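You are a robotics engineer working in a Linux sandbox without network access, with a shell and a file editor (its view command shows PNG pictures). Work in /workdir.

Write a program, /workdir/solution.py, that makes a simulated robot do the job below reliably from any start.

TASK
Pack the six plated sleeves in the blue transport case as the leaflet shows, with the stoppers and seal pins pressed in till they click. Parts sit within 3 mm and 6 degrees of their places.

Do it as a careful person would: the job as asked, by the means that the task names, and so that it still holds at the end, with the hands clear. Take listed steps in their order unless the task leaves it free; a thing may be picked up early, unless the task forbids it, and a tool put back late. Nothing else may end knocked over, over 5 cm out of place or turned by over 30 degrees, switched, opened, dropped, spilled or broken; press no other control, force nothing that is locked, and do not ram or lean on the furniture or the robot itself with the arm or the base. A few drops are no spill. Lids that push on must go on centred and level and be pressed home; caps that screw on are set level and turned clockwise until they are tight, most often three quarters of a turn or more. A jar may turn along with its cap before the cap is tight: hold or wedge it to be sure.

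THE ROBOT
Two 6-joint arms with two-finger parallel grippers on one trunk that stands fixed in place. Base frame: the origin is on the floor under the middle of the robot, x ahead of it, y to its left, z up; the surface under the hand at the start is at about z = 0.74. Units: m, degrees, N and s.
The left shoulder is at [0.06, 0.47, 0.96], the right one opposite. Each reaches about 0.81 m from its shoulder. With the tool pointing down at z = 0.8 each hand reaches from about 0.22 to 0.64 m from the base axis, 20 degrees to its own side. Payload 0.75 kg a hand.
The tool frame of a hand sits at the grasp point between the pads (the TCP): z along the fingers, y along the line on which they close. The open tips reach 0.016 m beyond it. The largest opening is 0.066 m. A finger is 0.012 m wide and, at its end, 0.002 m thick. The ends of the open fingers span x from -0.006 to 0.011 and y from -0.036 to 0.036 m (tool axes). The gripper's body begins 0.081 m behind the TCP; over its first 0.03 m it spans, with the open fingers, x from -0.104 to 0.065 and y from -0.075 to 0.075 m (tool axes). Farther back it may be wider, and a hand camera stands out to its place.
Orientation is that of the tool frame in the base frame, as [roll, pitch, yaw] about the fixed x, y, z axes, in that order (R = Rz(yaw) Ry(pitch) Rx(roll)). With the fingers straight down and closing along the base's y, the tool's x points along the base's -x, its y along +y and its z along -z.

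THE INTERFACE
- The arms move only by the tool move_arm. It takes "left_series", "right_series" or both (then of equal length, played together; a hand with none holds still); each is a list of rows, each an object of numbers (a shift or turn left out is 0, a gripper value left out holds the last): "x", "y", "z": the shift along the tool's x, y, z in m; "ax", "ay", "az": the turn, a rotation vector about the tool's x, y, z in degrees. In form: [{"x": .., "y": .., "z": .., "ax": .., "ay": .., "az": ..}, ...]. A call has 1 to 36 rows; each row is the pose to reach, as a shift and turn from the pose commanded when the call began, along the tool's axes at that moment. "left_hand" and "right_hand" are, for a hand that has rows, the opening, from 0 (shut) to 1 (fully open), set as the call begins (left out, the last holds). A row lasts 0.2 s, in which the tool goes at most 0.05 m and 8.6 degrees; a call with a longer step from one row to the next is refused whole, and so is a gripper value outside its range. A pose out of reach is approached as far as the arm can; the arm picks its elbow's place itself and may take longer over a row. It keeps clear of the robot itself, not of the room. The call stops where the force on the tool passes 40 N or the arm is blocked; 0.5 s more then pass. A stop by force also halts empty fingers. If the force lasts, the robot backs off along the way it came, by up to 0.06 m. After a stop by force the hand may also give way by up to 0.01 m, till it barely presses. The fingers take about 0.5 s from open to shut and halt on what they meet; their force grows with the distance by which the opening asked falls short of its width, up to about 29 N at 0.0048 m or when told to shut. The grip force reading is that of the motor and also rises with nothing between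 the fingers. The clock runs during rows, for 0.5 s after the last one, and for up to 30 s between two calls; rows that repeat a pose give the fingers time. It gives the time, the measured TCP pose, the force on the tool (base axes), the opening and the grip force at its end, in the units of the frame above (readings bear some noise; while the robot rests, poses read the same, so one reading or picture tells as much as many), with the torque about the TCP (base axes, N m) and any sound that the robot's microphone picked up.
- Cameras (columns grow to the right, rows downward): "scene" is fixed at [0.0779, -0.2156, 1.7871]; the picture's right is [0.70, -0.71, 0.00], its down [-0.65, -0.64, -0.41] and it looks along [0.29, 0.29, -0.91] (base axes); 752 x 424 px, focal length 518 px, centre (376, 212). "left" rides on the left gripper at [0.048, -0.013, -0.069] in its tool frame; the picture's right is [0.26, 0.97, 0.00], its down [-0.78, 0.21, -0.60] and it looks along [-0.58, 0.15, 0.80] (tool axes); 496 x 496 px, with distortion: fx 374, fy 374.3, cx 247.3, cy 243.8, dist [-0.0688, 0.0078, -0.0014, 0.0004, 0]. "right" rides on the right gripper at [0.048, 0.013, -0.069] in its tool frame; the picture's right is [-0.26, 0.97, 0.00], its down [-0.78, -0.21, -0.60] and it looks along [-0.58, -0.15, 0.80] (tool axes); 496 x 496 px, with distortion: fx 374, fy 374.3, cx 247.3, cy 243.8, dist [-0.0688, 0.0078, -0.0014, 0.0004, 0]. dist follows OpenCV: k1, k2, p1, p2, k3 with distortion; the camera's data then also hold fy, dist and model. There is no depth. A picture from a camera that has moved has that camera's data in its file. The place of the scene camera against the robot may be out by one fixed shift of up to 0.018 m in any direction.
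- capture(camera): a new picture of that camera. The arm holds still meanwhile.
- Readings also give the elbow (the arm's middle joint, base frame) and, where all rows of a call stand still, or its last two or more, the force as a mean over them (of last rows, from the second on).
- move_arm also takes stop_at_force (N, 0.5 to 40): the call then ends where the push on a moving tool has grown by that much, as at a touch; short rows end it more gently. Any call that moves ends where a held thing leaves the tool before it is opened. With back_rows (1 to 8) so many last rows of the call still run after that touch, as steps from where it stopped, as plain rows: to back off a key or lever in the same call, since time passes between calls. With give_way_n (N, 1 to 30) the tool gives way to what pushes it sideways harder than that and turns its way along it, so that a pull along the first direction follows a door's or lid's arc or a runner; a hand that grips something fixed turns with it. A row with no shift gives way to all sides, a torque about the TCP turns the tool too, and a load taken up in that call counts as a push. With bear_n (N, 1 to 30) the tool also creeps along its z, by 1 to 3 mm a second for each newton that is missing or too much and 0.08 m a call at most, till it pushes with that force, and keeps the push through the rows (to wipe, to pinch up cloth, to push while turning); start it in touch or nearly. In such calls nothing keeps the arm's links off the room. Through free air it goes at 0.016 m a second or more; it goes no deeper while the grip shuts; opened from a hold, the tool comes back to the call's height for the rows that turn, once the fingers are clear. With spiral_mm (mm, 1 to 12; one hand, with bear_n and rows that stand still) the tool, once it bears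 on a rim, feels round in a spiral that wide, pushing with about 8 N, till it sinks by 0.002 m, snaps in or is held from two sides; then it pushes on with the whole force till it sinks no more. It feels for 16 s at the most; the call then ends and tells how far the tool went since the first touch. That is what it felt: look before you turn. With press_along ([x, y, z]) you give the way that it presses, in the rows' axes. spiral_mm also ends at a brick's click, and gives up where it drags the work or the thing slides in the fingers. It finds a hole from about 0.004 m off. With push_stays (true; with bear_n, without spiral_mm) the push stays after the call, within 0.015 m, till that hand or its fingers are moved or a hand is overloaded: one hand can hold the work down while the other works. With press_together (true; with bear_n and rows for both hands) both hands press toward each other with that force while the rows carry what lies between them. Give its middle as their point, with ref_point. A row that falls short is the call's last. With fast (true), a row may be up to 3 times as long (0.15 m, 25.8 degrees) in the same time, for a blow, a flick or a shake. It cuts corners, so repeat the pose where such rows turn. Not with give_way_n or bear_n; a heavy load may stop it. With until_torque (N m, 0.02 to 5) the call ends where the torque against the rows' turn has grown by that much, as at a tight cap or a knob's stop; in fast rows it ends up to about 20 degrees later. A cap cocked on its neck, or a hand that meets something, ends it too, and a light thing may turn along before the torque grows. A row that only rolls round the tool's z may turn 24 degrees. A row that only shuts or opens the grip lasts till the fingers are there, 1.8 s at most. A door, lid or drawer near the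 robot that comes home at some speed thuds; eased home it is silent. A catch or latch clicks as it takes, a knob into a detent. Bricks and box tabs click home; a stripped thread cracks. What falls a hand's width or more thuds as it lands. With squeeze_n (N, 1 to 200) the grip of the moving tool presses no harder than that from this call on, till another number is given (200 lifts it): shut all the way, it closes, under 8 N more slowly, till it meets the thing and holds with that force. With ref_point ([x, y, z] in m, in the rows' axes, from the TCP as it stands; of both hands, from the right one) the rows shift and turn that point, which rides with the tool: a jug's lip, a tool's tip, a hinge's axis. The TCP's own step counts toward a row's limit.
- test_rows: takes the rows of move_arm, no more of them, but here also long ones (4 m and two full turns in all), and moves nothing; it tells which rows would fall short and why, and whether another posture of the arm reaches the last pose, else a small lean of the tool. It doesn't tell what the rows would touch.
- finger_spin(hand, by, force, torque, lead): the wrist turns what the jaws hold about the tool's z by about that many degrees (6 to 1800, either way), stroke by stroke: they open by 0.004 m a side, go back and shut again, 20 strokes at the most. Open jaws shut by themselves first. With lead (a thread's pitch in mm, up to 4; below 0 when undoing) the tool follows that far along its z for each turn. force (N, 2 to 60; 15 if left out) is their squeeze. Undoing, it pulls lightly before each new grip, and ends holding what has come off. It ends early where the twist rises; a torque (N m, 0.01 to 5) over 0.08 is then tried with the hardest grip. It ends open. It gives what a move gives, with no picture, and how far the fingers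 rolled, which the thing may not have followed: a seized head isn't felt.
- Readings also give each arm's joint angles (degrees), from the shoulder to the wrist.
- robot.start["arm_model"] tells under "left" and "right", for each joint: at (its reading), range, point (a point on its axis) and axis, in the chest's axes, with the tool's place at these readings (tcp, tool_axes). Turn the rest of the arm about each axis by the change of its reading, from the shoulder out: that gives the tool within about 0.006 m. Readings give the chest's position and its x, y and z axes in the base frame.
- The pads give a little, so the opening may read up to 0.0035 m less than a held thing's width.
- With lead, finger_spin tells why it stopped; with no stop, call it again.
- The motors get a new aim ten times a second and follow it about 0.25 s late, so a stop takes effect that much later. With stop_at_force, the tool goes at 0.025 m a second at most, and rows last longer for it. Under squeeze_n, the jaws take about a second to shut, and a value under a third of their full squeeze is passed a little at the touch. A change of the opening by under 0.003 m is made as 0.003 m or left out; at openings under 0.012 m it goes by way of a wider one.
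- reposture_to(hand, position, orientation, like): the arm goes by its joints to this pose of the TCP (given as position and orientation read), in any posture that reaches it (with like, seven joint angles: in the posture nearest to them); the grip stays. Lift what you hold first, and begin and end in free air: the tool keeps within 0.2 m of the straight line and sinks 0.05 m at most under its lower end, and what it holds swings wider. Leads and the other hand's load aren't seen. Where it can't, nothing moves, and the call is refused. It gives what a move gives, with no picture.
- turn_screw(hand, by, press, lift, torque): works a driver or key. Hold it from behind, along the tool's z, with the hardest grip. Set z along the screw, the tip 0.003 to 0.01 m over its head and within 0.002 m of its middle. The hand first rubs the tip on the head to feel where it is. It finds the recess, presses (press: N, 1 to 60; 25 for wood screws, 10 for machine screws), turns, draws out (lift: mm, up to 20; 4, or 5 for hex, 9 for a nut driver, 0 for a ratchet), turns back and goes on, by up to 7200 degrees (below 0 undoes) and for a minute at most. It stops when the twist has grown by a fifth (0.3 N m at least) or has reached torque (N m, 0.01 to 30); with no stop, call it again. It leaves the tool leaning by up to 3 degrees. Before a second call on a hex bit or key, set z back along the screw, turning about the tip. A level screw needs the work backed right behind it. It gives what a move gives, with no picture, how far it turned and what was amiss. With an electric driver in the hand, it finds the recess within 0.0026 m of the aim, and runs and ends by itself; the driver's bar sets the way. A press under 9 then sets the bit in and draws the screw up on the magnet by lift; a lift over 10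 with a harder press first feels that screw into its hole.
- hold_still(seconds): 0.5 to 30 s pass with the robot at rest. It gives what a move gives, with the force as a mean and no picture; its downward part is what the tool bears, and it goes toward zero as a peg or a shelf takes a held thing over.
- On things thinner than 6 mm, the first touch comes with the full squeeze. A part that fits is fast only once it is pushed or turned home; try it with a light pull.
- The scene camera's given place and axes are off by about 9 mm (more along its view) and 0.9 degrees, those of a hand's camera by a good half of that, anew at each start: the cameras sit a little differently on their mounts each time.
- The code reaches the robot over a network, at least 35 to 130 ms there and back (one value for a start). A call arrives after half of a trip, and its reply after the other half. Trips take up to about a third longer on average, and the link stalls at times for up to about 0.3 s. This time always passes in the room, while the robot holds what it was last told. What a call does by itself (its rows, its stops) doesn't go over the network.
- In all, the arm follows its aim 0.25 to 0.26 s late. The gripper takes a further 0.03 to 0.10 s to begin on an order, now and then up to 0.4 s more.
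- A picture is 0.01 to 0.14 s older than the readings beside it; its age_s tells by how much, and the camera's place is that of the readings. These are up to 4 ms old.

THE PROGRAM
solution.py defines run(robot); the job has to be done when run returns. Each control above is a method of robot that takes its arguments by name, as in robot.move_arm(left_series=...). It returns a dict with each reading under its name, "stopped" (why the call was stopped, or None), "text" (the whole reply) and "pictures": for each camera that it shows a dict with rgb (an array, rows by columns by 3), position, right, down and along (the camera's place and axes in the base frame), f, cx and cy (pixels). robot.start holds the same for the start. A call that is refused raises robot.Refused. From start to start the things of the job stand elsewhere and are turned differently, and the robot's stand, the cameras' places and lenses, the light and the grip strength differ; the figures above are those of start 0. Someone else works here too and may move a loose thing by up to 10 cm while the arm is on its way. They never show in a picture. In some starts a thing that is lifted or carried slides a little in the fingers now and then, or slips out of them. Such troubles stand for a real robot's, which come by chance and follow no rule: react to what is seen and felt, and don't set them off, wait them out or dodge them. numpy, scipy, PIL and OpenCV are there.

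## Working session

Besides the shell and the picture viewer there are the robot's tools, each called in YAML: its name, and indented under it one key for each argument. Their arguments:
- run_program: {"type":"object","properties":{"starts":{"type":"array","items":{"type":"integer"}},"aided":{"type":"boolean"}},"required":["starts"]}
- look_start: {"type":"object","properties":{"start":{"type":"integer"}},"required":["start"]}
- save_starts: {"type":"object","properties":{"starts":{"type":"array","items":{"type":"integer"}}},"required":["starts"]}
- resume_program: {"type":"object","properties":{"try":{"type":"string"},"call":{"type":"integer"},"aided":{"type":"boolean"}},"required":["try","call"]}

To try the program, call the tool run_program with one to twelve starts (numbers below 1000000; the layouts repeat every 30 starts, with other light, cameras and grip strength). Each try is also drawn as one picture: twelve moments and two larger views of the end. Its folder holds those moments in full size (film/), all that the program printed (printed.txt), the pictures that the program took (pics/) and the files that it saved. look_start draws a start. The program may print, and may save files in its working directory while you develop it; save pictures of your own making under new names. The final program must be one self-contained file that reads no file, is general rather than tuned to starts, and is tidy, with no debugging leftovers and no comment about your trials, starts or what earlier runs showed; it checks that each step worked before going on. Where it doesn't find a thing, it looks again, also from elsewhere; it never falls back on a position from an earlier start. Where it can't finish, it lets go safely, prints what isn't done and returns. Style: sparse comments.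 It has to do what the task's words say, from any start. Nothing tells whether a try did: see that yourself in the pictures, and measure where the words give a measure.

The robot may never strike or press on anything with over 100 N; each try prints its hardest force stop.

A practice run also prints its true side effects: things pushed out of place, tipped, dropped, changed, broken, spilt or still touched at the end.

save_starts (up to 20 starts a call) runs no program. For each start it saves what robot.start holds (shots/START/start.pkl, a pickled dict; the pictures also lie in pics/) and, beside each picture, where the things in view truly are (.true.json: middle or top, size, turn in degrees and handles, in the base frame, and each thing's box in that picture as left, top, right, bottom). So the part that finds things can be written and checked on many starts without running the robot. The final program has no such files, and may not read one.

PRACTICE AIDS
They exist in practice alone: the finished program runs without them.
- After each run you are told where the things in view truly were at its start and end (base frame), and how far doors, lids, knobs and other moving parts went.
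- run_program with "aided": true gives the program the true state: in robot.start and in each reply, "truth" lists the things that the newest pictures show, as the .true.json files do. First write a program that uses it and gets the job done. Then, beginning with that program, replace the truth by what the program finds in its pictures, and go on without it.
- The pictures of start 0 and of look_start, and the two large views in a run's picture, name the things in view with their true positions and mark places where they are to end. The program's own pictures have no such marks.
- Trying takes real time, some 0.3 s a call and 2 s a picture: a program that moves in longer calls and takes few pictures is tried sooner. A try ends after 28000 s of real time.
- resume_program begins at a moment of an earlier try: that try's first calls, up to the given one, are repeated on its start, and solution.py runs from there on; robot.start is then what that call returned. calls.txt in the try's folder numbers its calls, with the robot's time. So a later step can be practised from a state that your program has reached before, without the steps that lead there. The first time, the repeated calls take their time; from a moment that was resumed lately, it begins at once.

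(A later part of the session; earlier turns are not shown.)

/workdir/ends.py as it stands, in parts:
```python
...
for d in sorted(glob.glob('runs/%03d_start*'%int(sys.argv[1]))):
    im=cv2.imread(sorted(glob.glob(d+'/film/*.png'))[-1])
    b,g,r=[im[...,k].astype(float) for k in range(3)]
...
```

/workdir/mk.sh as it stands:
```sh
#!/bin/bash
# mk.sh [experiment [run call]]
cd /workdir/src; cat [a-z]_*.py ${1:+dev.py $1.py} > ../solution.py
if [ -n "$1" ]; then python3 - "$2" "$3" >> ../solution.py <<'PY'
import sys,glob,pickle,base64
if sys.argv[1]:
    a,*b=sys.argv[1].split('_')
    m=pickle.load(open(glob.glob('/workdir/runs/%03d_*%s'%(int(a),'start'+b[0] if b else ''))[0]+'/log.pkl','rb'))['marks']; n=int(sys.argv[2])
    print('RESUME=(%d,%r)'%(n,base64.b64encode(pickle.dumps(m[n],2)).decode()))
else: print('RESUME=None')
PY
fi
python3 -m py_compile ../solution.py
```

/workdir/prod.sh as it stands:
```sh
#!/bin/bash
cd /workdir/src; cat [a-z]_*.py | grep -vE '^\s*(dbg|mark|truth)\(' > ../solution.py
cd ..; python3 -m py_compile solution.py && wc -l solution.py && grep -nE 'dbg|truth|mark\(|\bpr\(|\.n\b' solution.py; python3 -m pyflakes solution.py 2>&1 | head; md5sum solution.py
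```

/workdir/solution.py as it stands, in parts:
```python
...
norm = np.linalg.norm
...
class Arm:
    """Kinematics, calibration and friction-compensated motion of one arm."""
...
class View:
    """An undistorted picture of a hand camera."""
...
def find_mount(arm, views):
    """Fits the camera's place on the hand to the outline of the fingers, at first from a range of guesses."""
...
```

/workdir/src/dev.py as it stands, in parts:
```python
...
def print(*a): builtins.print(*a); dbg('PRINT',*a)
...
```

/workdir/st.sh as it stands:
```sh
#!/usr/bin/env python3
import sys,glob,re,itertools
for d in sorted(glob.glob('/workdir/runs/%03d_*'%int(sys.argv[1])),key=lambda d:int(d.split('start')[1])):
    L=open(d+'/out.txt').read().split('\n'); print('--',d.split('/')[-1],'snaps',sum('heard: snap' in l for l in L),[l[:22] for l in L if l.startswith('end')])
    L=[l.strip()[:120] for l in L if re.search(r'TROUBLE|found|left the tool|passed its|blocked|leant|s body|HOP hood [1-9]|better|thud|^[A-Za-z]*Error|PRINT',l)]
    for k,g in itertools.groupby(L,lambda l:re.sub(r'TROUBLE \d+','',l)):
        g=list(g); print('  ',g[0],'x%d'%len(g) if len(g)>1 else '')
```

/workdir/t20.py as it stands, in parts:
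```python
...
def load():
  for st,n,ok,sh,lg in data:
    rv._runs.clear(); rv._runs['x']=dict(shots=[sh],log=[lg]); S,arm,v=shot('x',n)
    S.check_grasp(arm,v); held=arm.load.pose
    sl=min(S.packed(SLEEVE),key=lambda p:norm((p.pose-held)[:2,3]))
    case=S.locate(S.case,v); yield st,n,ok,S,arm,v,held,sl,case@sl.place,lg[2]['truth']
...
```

```bash
cd /workdir && cat > t_mount3.py <<'E'
import sys,pickle,numpy as np
import solution as N
rows=[]
for n in [142]+list(range(200,260)):
    class R: start=pickle.load(open('shots/%d/start.pkl'%n,'rb'))
    for side in ('left','right'):
        arm=N.Arm(R,side); m0=arm.mount.copy(); v=N.View(arm,R.start['pictures'][side],True)
        if not arm.woods: print(n,side,'no wood'); continue
        ok=N.find_mount(arm,[(v,arm.width)]); m=arm.mount[:3,3]*1e3
        rows.append((n,side,ok,m,np.linalg.norm(m-m0[:3,3]*1e3),np.array(arm.woods[0]),(v.image.max(2)>250).mean()))
f=lambda r:'%d %s ok=%d mount %s off %.1f wood %s sat %.2f'%(r[0],r[1],r[2],r[3].round(0),r[4],r[5].round(2),r[6])
print('not ok',[f(r) for r in rows if not r[2]])
for name,key in (('offset',lambda r:-r[4]),('small x',lambda r:r[3][0]),('near z',lambda r:-r[3][2]),('dark',lambda r:r[5][2]),('bright',lambda r:-r[5][2]),('u lo',lambda r:r[5][0]),('u hi',lambda r:-r[5][0]),('v lo',lambda r:r[5][1]),('v hi',lambda r:-r[5][1])):
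    print(name); [print('  ',f(r)) for r in sorted(rows,key=key)[:4 if name in('offset','small x') else 2]]
E
timeout 570 python3 t_mount3.py
```

```text
not ok []
offset
   254 right ok=1 mount [ 34.  14. -59.] off 18.6 wood [  0.14  -0.25 124.45] sat 0.00
   259 left ok=1 mount [ 45. -17. -53.] off 18.0 wood [  0.16  -0.33 137.51] sat 0.00
   200 right ok=1 mount [ 56.  15. -80.] off 15.6 wood [  0.15  -0.29 133.77] sat 0.00
   142 left ok=1 mount [ 37. -17. -66.] off 14.7 wood [  0.19  -0.31 157.71] sat 0.00
small x
   254 right ok=1 mount [ 34.  14. -59.] off 18.6 wood [  0.14  -0.25 124.45] sat 0.00
   206 right ok=1 mount [ 36.  13. -63.] off 14.5 wood [  0.23  -0.34 122.41] sat 0.00
   142 left ok=1 mount [ 37. -17. -66.] off 14.7 wood [  0.19  -0.31 157.71] sat 0.00
   238 right ok=1 mount [ 40.  12. -67.] off 8.9 wood [  0.21  -0.33 123.25] sat 0.00
near z
   259 left ok=1 mount [ 45. -17. -53.] off 18.0 wood [  0.16  -0.33 137.51] sat 0.00
   254 right ok=1 mount [ 34.  14. -59.] off 18.6 wood [  0.14  -0.25 124.45] sat 0.00
dark
   229 left ok=1 mount [ 52. -12. -67.] off 5.6 wood [ 0.22 -0.38 98.57] sat 0.00
   240 left ok=1 mount [ 57. -13. -76.] off 10.3 wood [ 0.18 -0.34 98.83] sat 0.00
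bright
   227 left ok=1 mount [ 50. -13. -69.] off 2.2 wood [ 1.5000e-01 -2.6000e-01  1.8235e+02] sat 0.11
   223 left ok=1 mount [ 53. -12. -70.] off 5.8 wood [ 1.5000e-01 -2.8000e-01  1.7924e+02] sat 0.07
u lo
   239 right ok=1 mount [ 44.  11. -70.] off 3.7 wood [ 8.0000e-02 -2.6000e-01  1.3986e+02] sat 0.00
   250 left ok=1 mount [ 53. -18. -68.] off 8.5 wood [ 1.1000e-01 -2.4000e-01  1.3597e+02] sat 0.00
u hi
   211 right ok=1 mount [ 51.  10. -75.] off 7.1 wood [  0.27  -0.35 106.91] sat 0.00
   229 right ok=1 mount [ 55.  12. -67.] off 8.7 wood [  0.26  -0.37 104.43] sat 0.00
v lo
   258 left ok=1 mount [ 41. -11. -63.] off 10.1 wood [  0.22  -0.39 134.37] sat 0.00
   209 right ok=1 mount [ 53.   8. -69.] off 6.6 wood [  0.25  -0.39 115.68] sat 0.00
v hi
   208 right ok=1 mount [ 49.  12. -66.] off 4.9 wood [ 1.4000e-01 -2.3000e-01  1.6688e+02] sat 0.01
   208 left ok=1 mount [ 48. -10. -70.] off 2.0 wood [ 1.6000e-01 -2.4000e-01  1.6403e+02] sat 0.05
```

```bash
cd /workdir && ./mk.sh e10 && wc -l solution.py
```

```text
2135 solution.py
```

run_program:
  starts: [142,254,259,206]
  aided: false

```text
start 142: the program ran to its end; ended at 1668 s after 909 calls; force stops 0; side effects: none; picture: runs/051_start142/film.png
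truly, at the start (base frame, m): transport case middle [0.514, 0.075, 0.76], turned -4.0 degrees; long divider middle [0.601, 0.378, 0.765], turned -68.0 degrees; short divider middle [0.536, 0.351, 0.765], turned -68.0 degrees; short divider middle [0.568, 0.364, 0.765], turned -68.0 degrees; plated sleeve middle [0.616, 0.204, 0.769], turned 65.0 degrees; plated sleeve middle [0.302, 0.398, 0.769], turned 122.0 degrees; plated sleeve middle [0.305, 0.329, 0.769], turned 51.0 degrees; plated sleeve middle [0.451, 0.315, 0.769], turned -94.0 degrees; plated sleeve middle [0.414, 0.251, 0.769], turned -112.0 degrees; plated sleeve middle [0.51, 0.206, 0.769], turned -48.0 degrees; clear hood middle [0.528, -0.199, 0.784], turned -90.0 degrees; green stopper middle [0.436, -0.237, 0.753], turned -37.0 degrees; green stopper middle [0.285, 0.024, 0.753], turned -63.0 degrees; green stopper middle [0.345, -0.158, 0.753], turned -114.0 degrees; green stopper middle [0.31, -0.106, 0.753], turned 7.0 degrees; green stopper middle [0.403, 0.187, 0.753], turned -173.0 degrees
truly, at the end (base frame, m): transport case middle [0.472, 0.099, 0.76], turned -75.0 degrees; long divider middle [0.472, 0.099, 0.761], turned -75.0 degrees; short divider middle [0.467, 0.12, 0.761], turned 15.0 degrees; short divider middle [0.478, 0.077, 0.761], turned 15.0 degrees; plated sleeve middle [0.507, 0.061, 0.773], turned 45.0 degrees; plated sleeve middle [0.462, 0.049, 0.773], turned 163.0 degrees; plated sleeve middle [0.494, 0.105, 0.773], turned 104.0 degrees; plated sleeve middle [0.482, 0.148, 0.773], turned -96.0 degrees; plated sleeve middle [0.438, 0.136, 0.773], turned -119.0 degrees; plated sleeve middle [0.45, 0.093, 0.773], turned -26.0 degrees; clear hood middle [0.473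, 0.098, 0.804], turned -75.0 degrees; green stopper middle [0.494, 0.105, 0.805], turned 26.0 degrees; green stopper middle [0.482, 0.148, 0.805], turned 10.0 degrees; green stopper middle [0.45, 0.093, 0.805], turned 152.0 degrees; green stopper middle [0.462, 0.049, 0.805], turned 40.0 degrees; green stopper middle [0.438, 0.136, 0.805], turned 180.0 degrees
The case is packed and sealed.

start 254: the program ran to its end; ended at 1851 s after 1025 calls; force stops 1, the hardest at 40 N; side effects: none; picture: runs/051_start254/film.png
truly, at the start (base frame, m): transport case middle [0.538, 0.028, 0.76], turned 22.0 degrees; long divider middle [0.603, 0.249, 0.765], turned -94.0 degrees; short divider middle [0.534, 0.254, 0.765], turned -94.0 degrees; short divider middle [0.568, 0.251, 0.765], turned -94.0 degrees; plated sleeve middle [0.319, 0.418, 0.769], turned -117.0 degrees; plated sleeve middle [0.378, 0.261, 0.769], turned 54.0 degrees; plated sleeve middle [0.289, 0.233, 0.769], turned -121.0 degrees; plated sleeve middle [0.413, 0.375, 0.769], turned 112.0 degrees; plated sleeve middle [0.294, 0.337, 0.769], turned 87.0 degrees; plated sleeve middle [0.603, 0.411, 0.769], turned -16.0 degrees; clear hood middle [0.555, -0.289, 0.784], turned 85.0 degrees; green stopper middle [0.5, -0.118, 0.753], turned -39.0 degrees; green stopper middle [0.569, -0.129, 0.753], turned 153.0 degrees; green stopper middle [0.376, -0.372, 0.753], turned 26.0 degrees; green stopper middle [0.355, -0.308, 0.753], turned 131.0 degrees; green stopper middle [0.376, -0.061, 0.753], turned 128.0 degrees
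truly, at the end (base frame, m): transport case middle [0.419, 0.097, 0.76], turned -59.0 degrees; long divider middle [0.419, 0.097, 0.761], turned -59.0 degrees; short divider middle [0.408, 0.117, 0.761], turned 31.0 degrees; plated sleeve middle [0.415, 0.148, 0.773], turned -112.0 degrees; plated sleeve middle [0.376, 0.124, 0.773], turned 43.0 degrees; plated sleeve middle [0.398, 0.086, 0.773], turned -126.0 degrees; plated sleeve middle [0.438, 0.109, 0.773], turned 107.0 degrees; plated sleeve middle [0.462, 0.071, 0.773], turned 154.0 degrees; plated sleeve middle [0.423, 0.047, 0.773], turned -60.0 degrees; clear hood middle [0.419, 0.097, 0.804], turned -59.0 degrees; green stopper middle [0.423, 0.047, 0.805], turned -14.0 degrees; green stopper middle [0.398, 0.086, 0.805], turned -149.0 degrees; green stopper middle [0.415, 0.148, 0.805], turned -42.0 degrees; green stopper middle [0.438, 0.109, 0.805], turned 35.0 degrees; green stopper middle [0.462, 0.071, 0.805], turned 141.0 degrees; green stopper middle [0.376, 0.124, 0.805], turned -39.0 degrees
Recovering: the seal pin has slid up between the fingers.
The case is packed and sealed.

start 259: the program ran to its end; ended at 1599 s after 844 calls; force stops 0; side effects: none; picture: runs/051_start259/film.png
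truly, at the start (base frame, m): transport case middle [0.503, -0.025, 0.76], turned -93.0 degrees; long divider middle [0.614, 0.238, 0.765], turned -94.0 degrees; short divider middle [0.544, 0.243, 0.765], turned -94.0 degrees; short divider middle [0.579, 0.241, 0.765], turned -94.0 degrees; plated sleeve middle [0.357, 0.223, 0.769], turned -28.0 degrees; plated sleeve middle [0.465, 0.142, 0.769], turned -158.0 degrees; plated sleeve middle [0.373, 0.14, 0.769], turned 51.0 degrees; plated sleeve middle [0.456, 0.222, 0.769], turned 95.0 degrees; plated sleeve middle [0.598, 0.093, 0.769], turned -83.0 degrees; plated sleeve middle [0.689, 0.263, 0.769], turned 129.0 degrees; clear hood middle [0.48, -0.298, 0.784], turned 68.0 degrees; green stopper middle [0.599, -0.105, 0.753], turned -22.0 degrees; green stopper middle [0.357, -0.115, 0.753], turned 46.0 degrees; green stopper middle [0.351, -0.172, 0.753], turned 11.0 degrees; green stopper middle [0.406, 0.054, 0.753], turned 70.0 degrees; green stopper middle [0.618, -0.006, 0.753], turned -43.0 degrees
truly, at the end (base frame, m): transport case middle [0.469, 0.016, 0.76], turned -120.0 degrees; long divider middle [0.469, 0.016, 0.761], turned -120.0 degrees; short divider middle [0.458, -0.003, 0.761], turned -31.0 degrees; plated sleeve middle [0.465, -0.034, 0.773], turned 5.0 degrees; plated sleeve middle [0.426, -0.011, 0.773], turned 88.0 degrees; plated sleeve middle [0.489, 0.004, 0.773], turned -99.0 degrees; plated sleeve middle [0.511, 0.043, 0.773], turned 83.0 degrees; clear hood middle [0.47, 0.016, 0.804], turned 60.0 degrees; green stopper middle [0.449, 0.027, 0.805], turned -8.0 degrees; green stopper middle [0.426, -0.011, 0.805], turned 35.0 degrees; green stopper middle [0.465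, -0.034, 0.805], turned -25.0 degrees; green stopper middle [0.511, 0.043, 0.805], turned -62.0 degrees; green stopper middle [0.489, 0.004, 0.805], turned -60.0 degrees; seal pin middle [0.42, -0.067, 0.766], turned 143.0 degrees; green sensor middle [0.46, 0.648, 0.771], turned -90.0 degrees; knurled brass nut middle [0.37, 0.68, 0.746], turned -90.0 degrees
The case is packed and sealed.

start 206: the program ran to its end; ended at 1721 s after 869 calls; force stops 0; side effects: none; picture: runs/051_start206/film.png
truly, at the start (base frame, m): transport case middle [0.513, 0.13, 0.76], turned -89.0 degrees; long divider middle [0.569, 0.335, 0.765], turned -93.0 degrees; short divider middle [0.499, 0.339, 0.765], turned -93.0 degrees; short divider middle [0.534, 0.337, 0.765], turned -93.0 degrees; plated sleeve middle [0.38, -0.049, 0.769], turned 125.0 degrees; plated sleeve middle [0.432, 0.294, 0.769], turned -27.0 degrees; plated sleeve middle [0.381, 0.361, 0.769], turned 125.0 degrees; plated sleeve middle [0.328, 0.457, 0.769], turned 45.0 degrees; plated sleeve middle [0.323, 0.367, 0.769], turned 4.0 degrees; plated sleeve middle [0.342, 0.271, 0.769], turned -98.0 degrees; clear hood middle [0.53, -0.211, 0.784], turned -158.0 degrees; green stopper middle [0.37, -0.111, 0.753], turned -18.0 degrees; green stopper middle [0.404, 0.197, 0.753], turned -68.0 degrees; green stopper middle [0.626, -0.003, 0.753], turned 159.0 degrees; green stopper middle [0.631, 0.177, 0.753], turned 167.0 degrees; green stopper middle [0.641, -0.058, 0.753], turned -174.0 degrees
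truly, at the end (base frame, m): transport case middle [0.516, 0.13, 0.76], turned -89.0 degrees; long divider middle [0.516, 0.13, 0.761], turned -89.0 degrees; short divider middle [0.516, 0.107, 0.761], turned 1.0 degrees; short divider middle [0.516, 0.152, 0.761], turned 1.0 degrees; plated sleeve middle [0.494, 0.083, 0.773], turned 127.0 degrees; plated sleeve middle [0.493, 0.13, 0.773], turned -47.0 degrees; plated sleeve middle [0.537, 0.175, 0.773], turned 122.0 degrees; plated sleeve middle [0.538, 0.085, 0.773], turned 68.0 degrees; plated sleeve middle [0.538, 0.13, 0.773], turned 17.0 degrees; plated sleeve middle [0.492, 0.174, 0.773], turned -101.0 degrees; clear hood middle [0.516, 0.129, 0.804], turned 91.0 degrees; green stopper middle [0.538, 0.085, 0.805], turned 9.0 degrees; green stopper middle [0.492, 0.174, 0.805], turned -69.0 degrees; green stopper middle [0.538, 0.13, 0.805], turned -50.0 degrees; green stopper middle [0.494, 0.083, 0.805], turned 154.0 degrees; green stopper middle [0.493, 0.13, 0.805], turned 156.0 degrees
The case is packed and sealed.
```

```bash
cd /workdir && ./st.sh 47 | grep -v better; grep -h mount runs/047_*/out.txt
```

```text
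grep: runs/047_*/out.txt: No such file or directory
```

```bash
cd /workdir && ./st.sh 51 | grep -v better; grep -h mount runs/051_*/out.txt | cut -c1-120; awk '/TROUBLE/{p=NR} {L[NR]=$0} END{for(i=p-44;i<=p+2;i++) print substr(L[i],1,130)}' runs/051_start254/out.txt; cp -r src old/src_051; ./prod.sh
```

```text
-- 051_start142 snaps 8 ['end real 2105 cpu 59 [']
   PRINT The case is packed and sealed. 
-- 051_start206 snaps 8 ['end real 2222 cpu 97 [']
   PRINT The case is packed and sealed. 
-- 051_start254 snaps 8 ['end real 2458 cpu 58 [']
   [call 902] stopped in row 2 (right hand): the force on the tool passed its limit at 40 N (the readings are from after th 
   PRINT Recovering: the seal pin has slid up between the fingers. 
   TROUBLE 910 the seal pin has slid up between the fingers 
   PRINT The case is packed and sealed. 
-- 051_start259 snaps 8 ['end real 2028 cpu 55 [']
   PRINT The case is packed and sealed. 
left off [-0.52  0.14 -0.12  1.66  1.81  3.83] mount [ 36.94 -17.42 -65.93] [-31.47 -24.67  72.34] n 15
right off [ 0.85 -0.11 -0.28 -3.09  2.24 -4.01] mount [ 42.63  11.51 -70.43] [-26.04 -34.34 100.45] n 13
left off [ 0.09  0.08 -0.08 -1.05 -1.25  1.92] mount [ 54.7   -7.91 -73.26] [-32.19 -24.42  71.68] n 16
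right off [ 0.11 -0.24 -0.08 -0.81 -0.2   1.85] mount [ 35.94  13.27 -63.15] [-26.73 -33.44 100.22] n 15
left off [ 1.74 -0.59  0.29 -4.18  0.68  0.69] mount [ 50.84 -16.32 -75.45] [-31.9  -24.35  71.91] n 15
right off [ 0.37 -0.15 -0.35  0.11 -1.47 -1.52] mount [ 34.11  13.52 -59.03] [-26.97 -33.58 100.98] n 15
left off [ 1.07 -0.03 -0.5  -1.33  3.9  -0.55] mount [ 44.74 -16.72 -53.06] [-31.78 -24.59  72.21] n 15
right off [ 0.68 -0.27 -0.   -0.28 -0.34 -1.74] mount [ 42.93  15.29 -59.92] [-26.26 -33.93 100.65] n 15
    lower [ 0.06 -0.71  1.71] Fz 2.0
    lower [-0.02 -0.5   1.31] Fz 2.2
    lower [ 0.32  1.32 -0.98] Fz -1.3
    settle 1 [-0.36 -0.33 -0.1  -0.07 -0.11 -0.06]
    lower [-0.15 -0.38 28.9 ] Fz 1.4
    lower [ 0.47 -0.67 25.52] Fz 1.0
    lower [-0.55  0.27 20.75] Fz 1.4
    lower [-0.71 -0.06 18.6 ] Fz 2.0
    lower [ 0.22 -0.51 15.55] Fz 2.4
    lower [ 0.4  -0.19 11.26] Fz 2.2
    lower [-0.58  0.03  8.46] Fz 2.4
    lower [ 0.37 -0.62  7.94] Fz 8.1
   HOP hood 0 -0.1
   SEAT [ 0.9  0.2 19.5  0.1  0.   0.1]
== call 864 t 1557.9 real 1962 seal pin
  workload 2.479751292379389 [] 0
== call 864 t 1557.9 real 1962 seal pin
   right [ 0.31 -0.09  0.75] goal 1 cost 6.6 skew 0 grasp [ 1.1  0.  24. ] tilt 50
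    settle 3 [-1.2   1.22 -4.86  0.1   0.46 -0.01]
    settle 1 [-0.69  0.06 -0.71  0.3   0.31 -0.31]
   gripped 0.0163 [-0.1  0.3 -0.7  0.2 -0.4 -0.2] q [37.4  43.19 95.1  46.44 60.41 52.12]
   in hand 881 seal pin [(57, 76), (57, 75), (51, 76)] [ 0.1 -0.  -0.1 -0.   0.7  0. ] w 0.0163
== call 881 t 1596.3 real 2010 seal pin
   right [ 0.31 -0.09  0.78] goal 1 cost 5.8 skew 0 grasp [ 1.1  0.  24. ] tilt 50
   in hand 884 seal pin [(66, 76), (67, 77), (67, 77)] [-0.1  0.  -0.2 -0.  -0.   0. ] w 0.0165
   off [-1.2  4.4  2.1  0.1  0.2  0.4]
    settle 1 [-0.05 -0.04 -0.57 -0.16  0.68  0.54]
   in hand 886 seal pin [(62, 77), (63, 77), (63, 77)] [ 0.   0.  -0.1  0.   0.  -0. ] w 0.0165
   off [-0.  -0.1  0.5 -0.7 -0.1 -0.5]
    settle 3 [-0.21  0.59 -0.3  -0.07  0.79  0.99]
    lower [-0.6  -0.19 12.66] Fz 4.3
    lower [ 0.11  2.36 11.42] Fz 6.8
    lower [-0.11  2.59 10.31] Fz 5.1
    lower [-0.08  2.63  9.6 ] Fz 6.6
   HOP seal pin 0 11.6
   [call 902] stopped in row 2 (right hand): the force on the tool passed its limit at 40 N (the readings are from after the stop)
    press 28 [ -0.51   0.32 -15.35] F [1.6 0.7 0.5] 0
   in hand 906 seal pin [(0, 76), (4, 77), (53, 74)] [-7.4 -0.1 -4.6 -0.4 11.  -0.2] w 0.0163
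   off [-2.4  0.1  9.4 -0.  10.9  0.2]
    settle 2 [ 1.17 -1.46 -0.92  1.   -0.04 -0.12]
   in hand 910 seal pin [(52, 72), (60, 72), (59, 73)] [ 0.1  0.1 -0.7 -0.1 -0.7  0.1] w 0.0163
   off [-1.3  1.1 -1.1  0.7  0.5 -0. ]
PRINT Recovering: the seal pin has slid up between the fingers.
== call 910 t 1634.4 real 2118 seal pin
TROUBLE 910 the seal pin has slid up between the fingers
   carry seal pin [0.47 0.02 0.79] right cost 4.3 skew 0 to [ 0.33 -0.14] 2
   in hand 914 seal pin [(72, 73), (73, 73), (73, 73)] [ 0.1  0.  -0.3 -0.  -0.   0. ] w 0.0163
2017 solution.py
python3.13: No module named pyflakes
3e36a6a1a6e3e08a161a112f9af0df02  solution.py
```

run_program:
  starts: [143,144,145,146,147,148,149,150]
  aided: false

```text
start 143: the program ran to its end; ended at 1835 s after 888 calls; force stops 0; side effects: none; picture: runs/052_start143/film.png
truly, at the start (base frame, m): transport case middle [0.471, -0.032, 0.76], turned -94.0 degrees; long divider middle [0.619, 0.223, 0.765], turned -101.0 degrees; short divider middle [0.55, 0.236, 0.765], turned -101.0 degrees; short divider middle [0.585, 0.23, 0.765], turned -101.0 degrees; plated sleeve middle [0.399, 0.396, 0.769], turned 18.0 degrees; plated sleeve middle [0.374, 0.157, 0.769], turned 4.0 degrees; plated sleeve middle [0.335, 0.407, 0.769], turned -115.0 degrees; plated sleeve middle [0.316, 0.198, 0.769], turned 15.0 degrees; plated sleeve middle [0.34, 0.296, 0.769], turned 140.0 degrees; plated sleeve middle [0.405, 0.255, 0.769], turned 151.0 degrees; clear hood middle [0.568, -0.365, 0.784], turned 77.0 degrees; green stopper middle [0.582, -0.137, 0.753], turned -130.0 degrees; green stopper middle [0.581, 0.057, 0.753], turned 7.0 degrees; green stopper middle [0.368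, -0.164, 0.753], turned -164.0 degrees; green stopper middle [0.559, -0.205, 0.753], turned 118.0 degrees; green stopper middle [0.298, -0.097, 0.753], turned -40.0 degrees
truly, at the end (base frame, m): transport case middle [0.437, 0.063, 0.76], turned -90.0 degrees; long divider middle [0.437, 0.063, 0.761], turned -90.0 degrees; short divider middle [0.437, 0.086, 0.761], turned 0.0 degrees; short divider middle [0.437, 0.041, 0.761], turned 0.0 degrees; plated sleeve middle [0.415, 0.108, 0.773], turned -10.0 degrees; plated sleeve middle [0.415, 0.062, 0.773], turned -7.0 degrees; plated sleeve middle [0.459, 0.017, 0.773], turned 168.0 degrees; plated sleeve middle [0.415, 0.018, 0.773], turned -6.0 degrees; plated sleeve middle [0.459, 0.063, 0.773], turned 105.0 degrees; plated sleeve middle [0.46, 0.107, 0.773], turned 153.0 degrees; clear hood middle [0.437, 0.063, 0.804], turned 89.0 degrees; green stopper middle [0.459, 0.017, 0.805], turned -112.0 degrees; green stopper middle [0.46, 0.107, 0.805], turned 23.0 degrees; green stopper middle [0.415, 0.062, 0.805], turned -52.0 degrees; green stopper middle [0.415, 0.018, 0.805], turned 146.0 degrees; green stopper middle [0.459, 0.063, 0.805], turned 5.0 degrees
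Recovering: the short divider does not slide in.
The case is packed and sealed.

start 144: the program ran to its end; ended at 1846 s after 958 calls; force stops 0; side effects: none; picture: runs/052_start144/film.png
truly, at the start (base frame, m): transport case middle [0.521, 0.015, 0.76], turned -180.0 degrees; long divider middle [0.607, 0.171, 0.765], turned -87.0 degrees; short divider middle [0.537, 0.167, 0.765], turned -87.0 degrees; short divider middle [0.572, 0.169, 0.765], turned -87.0 degrees; plated sleeve middle [0.338, 0.201, 0.769], turned -49.0 degrees; plated sleeve middle [0.319, 0.379, 0.769], turned -172.0 degrees; plated sleeve middle [0.439, 0.325, 0.769], turned 5.0 degrees; plated sleeve middle [0.368, 0.066, 0.769], turned -5.0 degrees; plated sleeve middle [0.351, 0.139, 0.769], turned -70.0 degrees; plated sleeve middle [0.47, 0.226, 0.769], turned -143.0 degrees; clear hood middle [0.558, -0.329, 0.784], turned -110.0 degrees; green stopper middle [0.3, 0.059, 0.753], turned -89.0 degrees; green stopper middle [0.375, -0.319, 0.753], turned 114.0 degrees; green stopper middle [0.43, -0.282, 0.753], turned -97.0 degrees; green stopper middle [0.331, -0.205, 0.753], turned 28.0 degrees; green stopper middle [0.562, -0.166, 0.753], turned 18.0 degrees
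truly, at the end (base frame, m): transport case middle [0.449, 0.081, 0.76], turned 91.0 degrees; long divider middle [0.449, 0.081, 0.761], turned -89.0 degrees; short divider middle [0.449, 0.104, 0.761], turned 2.0 degrees; short divider middle [0.45, 0.059, 0.761], turned 1.0 degrees; plated sleeve middle [0.428, 0.081, 0.773], turned -69.0 degrees; plated sleeve middle [0.473, 0.037, 0.773], turned 127.0 degrees; plated sleeve middle [0.471, 0.082, 0.773], turned -27.0 degrees; plated sleeve middle [0.427, 0.036, 0.773], turned -8.0 degrees; plated sleeve middle [0.426, 0.126, 0.773], turned -62.0 degrees; plated sleeve middle [0.47, 0.127, 0.773], turned -140.0 degrees; clear hood middle [0.449, 0.081, 0.804], turned -89.0 degrees; green stopper middle [0.426, 0.126, 0.805], turned -89.0 degrees; green stopper middle [0.47, 0.127, 0.805], turned 165.0 degrees; green stopper middle [0.428, 0.081, 0.805], turned 38.0 degrees; green stopper middle [0.471, 0.082, 0.805], turned 153.0 degrees; green stopper middle [0.473, 0.037, 0.805], turned 68.0 degrees
Recovering: the short divider does not slide in.
Recovering: the sleeve slipped from the hand.
Recovering: lost sight of the sleeve.
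The case is packed and sealed.

start 145: the program ran to its end; ended at 1707 s after 875 calls; force stops 0; side effects: none; picture: runs/052_start145/film.png
truly, at the start (base frame, m): transport case middle [0.5, 0.13, 0.76], turned -90.0 degrees; long divider middle [0.557, 0.414, 0.765], turned -71.0 degrees; short divider middle [0.491, 0.391, 0.765], turned -71.0 degrees; short divider middle [0.524, 0.403, 0.765], turned -71.0 degrees; plated sleeve middle [0.399, 0.262, 0.769], turned 153.0 degrees; plated sleeve middle [0.383, 0.43, 0.769], turned -157.0 degrees; plated sleeve middle [0.636, 0.531, 0.769], turned 59.0 degrees; plated sleeve middle [0.616, -0.038, 0.769], turned -55.0 degrees; plated sleeve middle [0.715, 0.415, 0.769], turned 77.0 degrees; plated sleeve middle [0.625, 0.235, 0.769], turned -36.0 degrees; clear hood middle [0.567, -0.219, 0.784], turned 100.0 degrees; green stopper middle [0.395, 0.045, 0.753], turned 32.0 degrees; green stopper middle [0.29, -0.054, 0.753], turned 24.0 degrees; green stopper middle [0.427, -0.045, 0.753], turned -116.0 degrees; green stopper middle [0.601, 0.074, 0.753], turned 46.0 degrees; green stopper middle [0.454, -0.106, 0.753], turned -12.0 degrees
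truly, at the end (base frame, m): transport case middle [0.505, 0.128, 0.76], turned -89.0 degrees; long divider middle [0.505, 0.128, 0.761], turned -89.0 degrees; short divider middle [0.505, 0.15, 0.761], turned 1.0 degrees; short divider middle [0.506, 0.105, 0.761], turned 1.0 degrees; plated sleeve middle [0.483, 0.127, 0.773], turned 121.0 degrees; plated sleeve middle [0.482, 0.173, 0.773], turned 170.0 degrees; plated sleeve middle [0.528, 0.173, 0.773], turned 26.0 degrees; plated sleeve middle [0.528, 0.128, 0.773], turned -32.0 degrees; plated sleeve middle [0.484, 0.082, 0.773], turned 23.0 degrees; plated sleeve middle [0.529, 0.083, 0.773], turned -56.0 degrees; clear hood middle [0.506, 0.127, 0.804], turned 91.0 degrees; green stopper middle [0.482, 0.173, 0.805], turned 44.0 degrees; green stopper middle [0.528, 0.173, 0.805], turned 88.0 degrees; green stopper middle [0.529, 0.083, 0.805], turned -98.0 degrees; green stopper middle [0.483, 0.127, 0.805], turned 10.0 degrees; green stopper middle [0.484, 0.082, 0.805], turned 68.0 degrees
Recovering: lost sight of the sleeve.
The case is packed and sealed.

start 146: the program ran to its end; ended at 1795 s after 872 calls; force stops 0; side effects: none; picture: runs/052_start146/film.png
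truly, at the start (base frame, m): transport case middle [0.513, 0.13, 0.76], turned -89.0 degrees; long divider middle [0.569, 0.335, 0.765], turned -93.0 degrees; short divider middle [0.499, 0.339, 0.765], turned -93.0 degrees; short divider middle [0.534, 0.337, 0.765], turned -93.0 degrees; plated sleeve middle [0.38, -0.049, 0.769], turned 125.0 degrees; plated sleeve middle [0.432, 0.294, 0.769], turned -27.0 degrees; plated sleeve middle [0.381, 0.361, 0.769], turned 125.0 degrees; plated sleeve middle [0.328, 0.457, 0.769], turned 45.0 degrees; plated sleeve middle [0.323, 0.367, 0.769], turned 4.0 degrees; plated sleeve middle [0.342, 0.271, 0.769], turned -98.0 degrees; clear hood middle [0.53, -0.211, 0.784], turned -158.0 degrees; green stopper middle [0.37, -0.111, 0.753], turned -18.0 degrees; green stopper middle [0.404, 0.197, 0.753], turned -68.0 degrees; green stopper middle [0.626, -0.003, 0.753], turned 159.0 degrees; green stopper middle [0.631, 0.177, 0.753], turned 167.0 degrees; green stopper middle [0.641, -0.058, 0.753], turned -174.0 degrees
truly, at the end (base frame, m): transport case middle [0.517, 0.13, 0.76], turned -89.0 degrees; long divider middle [0.517, 0.13, 0.761], turned -89.0 degrees; short divider middle [0.517, 0.108, 0.761], turned 1.0 degrees; short divider middle [0.516, 0.152, 0.761], turned 1.0 degrees; plated sleeve middle [0.496, 0.085, 0.773], turned 126.0 degrees; plated sleeve middle [0.493, 0.13, 0.773], turned -52.0 degrees; plated sleeve middle [0.538, 0.176, 0.773], turned 123.0 degrees; plated sleeve middle [0.539, 0.086, 0.773], turned 103.0 degrees; plated sleeve middle [0.538, 0.131, 0.773], turned 25.0 degrees; plated sleeve middle [0.492, 0.175, 0.773], turned -98.0 degrees; clear hood middle [0.517, 0.13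, 0.804], turned 91.0 degrees; green stopper middle [0.539, 0.086, 0.805], turned 5.0 degrees; green stopper middle [0.492, 0.175, 0.805], turned -62.0 degrees; green stopper middle [0.496, 0.085, 0.805], turned 159.0 degrees; green stopper middle [0.493, 0.13, 0.805], turned 152.0 degrees; green stopper middle [0.538, 0.176, 0.805], turned 113.0 degrees
The case is packed and sealed.

start 147: the program ran to its end; ended at 1730 s after 871 calls; force stops 0; side effects: none; picture: runs/052_start147/film.png
truly, at the start (base frame, m): transport case middle [0.524, 0.015, 0.76], turned -5.0 degrees; long divider middle [0.618, 0.344, 0.765], turned -106.0 degrees; short divider middle [0.551, 0.364, 0.765], turned -106.0 degrees; short divider middle [0.584, 0.354, 0.765], turned -106.0 degrees; plated sleeve middle [0.275, 0.272, 0.769], turned -114.0 degrees; plated sleeve middle [0.468, 0.365, 0.769], turned -37.0 degrees; plated sleeve middle [0.322, 0.188, 0.769], turned -25.0 degrees; plated sleeve middle [0.572, 0.174, 0.769], turned -134.0 degrees; plated sleeve middle [0.488, 0.204, 0.769], turned 52.0 degrees; plated sleeve middle [0.371, 0.413, 0.769], turned 154.0 degrees; clear hood middle [0.612, -0.223, 0.784], turned -95.0 degrees; green stopper middle [0.386, -0.14, 0.753], turned -87.0 degrees; green stopper middle [0.347, -0.227, 0.753], turned 123.0 degrees; green stopper middle [0.277, -0.027, 0.753], turned -31.0 degrees; green stopper middle [0.336, -0.006, 0.753], turned -103.0 degrees; green stopper middle [0.295, 0.108, 0.753], turned 69.0 degrees
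truly, at the end (base frame, m): transport case middle [0.434, 0.117, 0.76], turned -73.0 degrees; long divider middle [0.434, 0.117, 0.761], turned -73.0 degrees; short divider middle [0.441, 0.095, 0.761], turned -163.0 degrees; short divider middle [0.428, 0.139, 0.761], turned -163.0 degrees; plated sleeve middle [0.413, 0.111, 0.773], turned -112.0 degrees; plated sleeve middle [0.441, 0.168, 0.773], turned -42.0 degrees; plated sleeve middle [0.426, 0.068, 0.773], turned -25.0 degrees; plated sleeve middle [0.47, 0.08, 0.773], turned -114.0 degrees; plated sleeve middle [0.456, 0.124, 0.773], turned 18.0 degrees; plated sleeve middle [0.399, 0.153, 0.773], turned 122.0 degrees; clear hood middle [0.435, 0.117, 0.804], turned -73.0 degrees; green stopper middle [0.47, 0.08, 0.805], turned -176.0 degrees; green stopper middle [0.441, 0.168, 0.805], turned 161.0 degrees; green stopper middle [0.413, 0.111, 0.805], turned 50.0 degrees; green stopper middle [0.456, 0.124, 0.805], turned -90.0 degrees; green stopper middle [0.399, 0.153, 0.805], turned 61.0 degrees
The case is packed and sealed.

start 148: the program ran to its end; ended at 1866 s after 885 calls; force stops 0; side effects: none; picture: runs/052_start148/film.png
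truly, at the start (base frame, m): transport case middle [0.5, -0.22, 0.76], turned -90.0 degrees; long divider middle [0.61, 0.052, 0.765], turned -86.0 degrees; short divider middle [0.54, 0.047, 0.765], turned -86.0 degrees; short divider middle [0.575, 0.049, 0.765], turned -86.0 degrees; plated sleeve middle [0.634, -0.241, 0.769], turned -148.0 degrees; plated sleeve middle [0.413, 0.029, 0.769], turned 132.0 degrees; plated sleeve middle [0.329, -0.101, 0.769], turned 125.0 degrees; plated sleeve middle [0.592, -0.097, 0.769], turned -115.0 degrees; plated sleeve middle [0.365, 0.13, 0.769], turned -48.0 degrees; plated sleeve middle [0.325, 0.214, 0.769], turned -7.0 degrees; clear hood middle [0.486, -0.519, 0.784], turned -58.0 degrees; green stopper middle [0.64, -0.36, 0.753], turned -141.0 degrees; green stopper middle [0.378, -0.296, 0.753], turned -3.0 degrees; green stopper middle [0.309, -0.595, 0.753], turned -15.0 degrees; green stopper middle [0.271, -0.282, 0.753], turned -169.0 degrees; green stopper middle [0.33, -0.445, 0.753], turned -68.0 degrees
truly, at the end (base frame, m): transport case middle [0.445, 0.174, 0.76], turned -73.0 degrees; long divider middle [0.445, 0.174, 0.761], turned -73.0 degrees; short divider middle [0.452, 0.153, 0.761], turned 17.0 degrees; short divider middle [0.439, 0.196, 0.761], turned 17.0 degrees; plated sleeve middle [0.412, 0.21, 0.773], turned -75.0 degrees; plated sleeve middle [0.438, 0.124, 0.773], turned 137.0 degrees; plated sleeve middle [0.425, 0.167, 0.773], turned 163.0 degrees; plated sleeve middle [0.48, 0.137, 0.773], turned -61.0 degrees; plated sleeve middle [0.467, 0.181, 0.773], turned 23.0 degrees; plated sleeve middle [0.454, 0.223, 0.773], turned 5.0 degrees; clear hood middle [0.486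, -0.519, 0.784], turned -58.0 degrees; green stopper middle [0.438, 0.124, 0.805], turned -140.0 degrees; green stopper middle [0.454, 0.223, 0.805], turned 27.0 degrees; green stopper middle [0.467, 0.181, 0.805], turned 121.0 degrees; green stopper middle [0.48, 0.137, 0.805], turned -81.0 degrees; green stopper middle [0.412, 0.21, 0.805], turned 39.0 degrees
Recovering: there is no way to pack the stopper.
Recovering: there is no way to pack the stopper.
Recovering: there is no way to pack the stopper.
Recovering: there is no way to pack the stopper.
Recovering: there is no way to pack the stopper.
Recovering: there is no way to pack the stopper.
Recovering: there is no way to pack the stopper.
Recovering: there is no way to pack the stopper.
Recovering: there is no way to pack the stopper.
Recovering: there is no way to pack the stopper.
Recovering: there is no way to pack the stopper.
Giving up: there is no way to pack the stopper.
Not done: 1 x stopper, 1 x hood, 2 x seal pin.

start 149: the program ran to its end; ended at 1994 s after 1017 calls; force stops 0; side effects: none; picture: runs/052_start149/film.png
truly, at the start (base frame, m): transport case middle [0.513, -0.146, 0.76], turned -91.0 degrees; long divider middle [0.6, 0.112, 0.765], turned -88.0 degrees; short divider middle [0.53, 0.11, 0.765], turned -88.0 degrees; short divider middle [0.565, 0.111, 0.765], turned -88.0 degrees; plated sleeve middle [0.533, 0.292, 0.769], turned -129.0 degrees; plated sleeve middle [0.372, -0.025, 0.769], turned -2.0 degrees; plated sleeve middle [0.443, 0.299, 0.769], turned 175.0 degrees; plated sleeve middle [0.358, 0.033, 0.769], turned 68.0 degrees; plated sleeve middle [0.424, 0.07, 0.769], turned -79.0 degrees; plated sleeve middle [0.33, 0.176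, 0.769], turned 153.0 degrees; clear hood middle [0.514, -0.461, 0.784], turned -3.0 degrees; green stopper middle [0.441, -0.303, 0.753], turned 179.0 degrees; green stopper middle [0.307, -0.36, 0.753], turned 172.0 degrees; green stopper middle [0.273, -0.265, 0.753], turned 132.0 degrees; green stopper middle [0.6, -0.272, 0.753], turned 101.0 degrees; green stopper middle [0.506, -0.312, 0.753], turned 180.0 degrees
truly, at the end (base frame, m): transport case middle [0.45, 0.182, 0.76], turned -120.0 degrees; long divider middle [0.45, 0.182, 0.761], turned -120.0 degrees; short divider middle [0.461, 0.201, 0.761], turned -30.0 degrees; short divider middle [0.44, 0.162, 0.761], turned -29.0 degrees; plated sleeve middle [0.47, 0.171, 0.773], turned -134.0 degrees; plated sleeve middle [0.453, 0.232, 0.773], turned -18.0 degrees; plated sleeve middle [0.409, 0.154, 0.773], turned 131.0 degrees; plated sleeve middle [0.492, 0.209, 0.773], turned 46.0 degrees; plated sleeve middle [0.448, 0.131, 0.773], turned -112.0 degrees; plated sleeve middle [0.431, 0.193, 0.773], turned 170.0 degrees; clear hood middle [0.451, 0.182, 0.804], turned 60.0 degrees; green stopper middle [0.448, 0.131, 0.805], turned -129.0 degrees; green stopper middle [0.453, 0.232, 0.805], turned -120.0 degrees; green stopper middle [0.409, 0.154, 0.805], turned -161.0 degrees; green stopper middle [0.492, 0.209, 0.805], turned -169.0 degrees; green stopper middle [0.431, 0.193, 0.805], turned -99.0 degrees
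Recovering: the short divider does not slide in.
The case is packed and sealed.

start 150: the program ran to its end; ended at 1899 s after 989 calls; force stops 0; side effects: none; picture: runs/052_start150/film.png
truly, at the start (base frame, m): transport case middle [0.47, 0.047, 0.76], turned -92.0 degrees; long divider middle [0.62, 0.336, 0.765], turned -99.0 degrees; short divider middle [0.551, 0.347, 0.765], turned -99.0 degrees; short divider middle [0.585, 0.341, 0.765], turned -99.0 degrees; plated sleeve middle [0.382, 0.3, 0.769], turned -156.0 degrees; plated sleeve middle [0.447, 0.339, 0.769], turned 55.0 degrees; plated sleeve middle [0.456, 0.237, 0.769], turned 55.0 degrees; plated sleeve middle [0.308, 0.28, 0.769], turned -2.0 degrees; plated sleeve middle [0.637, 0.192, 0.769], turned -14.0 degrees; plated sleeve middle [0.317, 0.364, 0.769], turned -62.0 degrees; clear hood middle [0.359, -0.275, 0.784], turned -105.0 degrees; green stopper middle [0.36, 0.178, 0.753], turned -108.0 degrees; green stopper middle [0.261, 0.119, 0.753], turned -68.0 degrees; green stopper middle [0.281, 0.058, 0.753], turned -131.0 degrees; green stopper middle [0.297, -0.08, 0.753], turned 102.0 degrees; green stopper middle [0.483, -0.173, 0.753], turned -141.0 degrees
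truly, at the end (base frame, m): transport case middle [0.477, 0.042, 0.76], turned -92.0 degrees; long divider middle [0.476, 0.042, 0.761], turned -92.0 degrees; short divider middle [0.478, 0.065, 0.761], turned -2.0 degrees; short divider middle [0.476, 0.02, 0.761], turned -2.0 degrees; plated sleeve middle [0.501, 0.087, 0.773], turned 155.0 degrees; plated sleeve middle [0.455, 0.045, 0.773], turned -17.0 degrees; plated sleeve middle [0.456, 0.088, 0.773], turned 43.0 degrees; plated sleeve middle [0.498, -0.003, 0.773], turned -156.0 degrees; plated sleeve middle [0.454, -0.002, 0.773], turned -60.0 degrees; clear hood middle [0.477, 0.043, 0.804], turned 88.0 degrees; green stopper middle [0.456, 0.088, 0.805], turned -117.0 degrees; green stopper middle [0.501, 0.087, 0.805], turned -35.0 degrees; green stopper middle [0.455, 0.045, 0.805], turned 150.0 degrees; green stopper middle [0.454, -0.002, 0.805], turned 104.0 degrees; seal pin middle [0.48, 0.14, 0.766], turned 80.0 degrees; divider rack middle [0.581, 0.342, 0.749], turned -98.0 degrees
Recovering: the seal pin sits askew in the hand.
Recovering: the short divider does not slide in.
The case is packed and sealed.
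```

```bash
cd /workdir && cp solution.py old/prod_052.py && python3 - <<'E'
import glob,cv2,numpy as np,os
d='/workdir/runs/052_start148'
fs=sorted(glob.glob(d+'/pics/*.png'),key=lambda f:int(os.path.basename(f).split('_')[0]))[-12:]
ims=[]
for f in fs:
    im=cv2.resize(cv2.imread(f),(260,260),interpolation=cv2.INTER_AREA); cv2.putText(im,os.path.basename(f)[:-4],(4,16),0,.55,(255,255,255),2); ims.append(im)
F=sorted(glob.glob(d+'/film/*.png')); print(F)
top=cv2.imread(F[-1]); top=cv2.resize(top,(1560,int(1560*top.shape[0]/top.shape[1])),interpolation=cv2.INTER_CUBIC)
cv2.imwrite('/workdir/v/a.png',np.vstack([top]+[np.hstack(ims[i:i+6]) for i in (0,6)]))
E
tail -30 runs/052_start148/calls.txt | tr '\n' ';'; python3 - <<'E'
import json,glob
for f in glob.glob('/workdir/shots/28/pics/*.true.json')[:3]:
    D=json.load(open(f)); D=D if isinstance(D,list) else D.get('things',D)
    print([(t['name'],t.get('middle')) for t in D if 'pin' in t['name'] or 'stopper' in t['name']])
E
```

```text
['/workdir/runs/052_start148/film/00_0s.png', '/workdir/runs/052_start148/film/01_46s.png', '/workdir/runs/052_start148/film/02_112s.png', '/workdir/runs/052_start148/film/03_168s.png', '/workdir/runs/052_start148/film/04_244s.png', '/workdir/runs/052_start148/film/05_405s.png', '/workdir/runs/052_start148/film/06_625s.png', '/workdir/runs/052_start148/film/07_952s.png', '/workdir/runs/052_start148/film/08_1122s.png', '/workdir/runs/052_start148/film/09_1314s.png', '/workdir/runs/052_start148/film/10_1620s.png', '/workdir/runs/052_start148/film/11_1866s.png']
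856 1784.1 s move_arm;857 1785.3 s move_arm;858 1786.5 s move_arm;859 1787.8 s move_arm;860 1789.0 s move_arm;861 1790.2 s move_arm;862 1791.5 s move_arm;863 1792.7 s move_arm;864 1793.9 s move_arm;865 1795.2 s move_arm;866 1796.4 s move_arm;867 1797.6 s move_arm;868 1798.8 s move_arm;869 1800.1 s move_arm;870 1801.3 s move_arm;871 1802.5 s move_arm;872 1803.5 s move_arm;873 1804.6 s move_arm;874 1805.6 s move_arm;875 1806.6 s move_arm;876 1808.0 s move_arm;877 1809.3 s move_arm;878 1812.3 s move_arm;879 1812.4 s capture;880 1815.3 s move_arm;881 1818.5 s move_arm;882 1825.9 s move_arm;883 1829.2 s move_arm;884 1865.0 s move_arm;885 1866.2 s move_arm;[('green stopper', None), ('green stopper', None), ('green stopper', None), ('green stopper', None), ('green stopper', None)]
[('green stopper', None), ('green stopper', None), ('green stopper', None), ('green stopper', None), ('green stopper', None)]
[('green stopper', None), ('green stopper', None), ('green stopper', None), ('green stopper', None), ('green stopper', None)]
```

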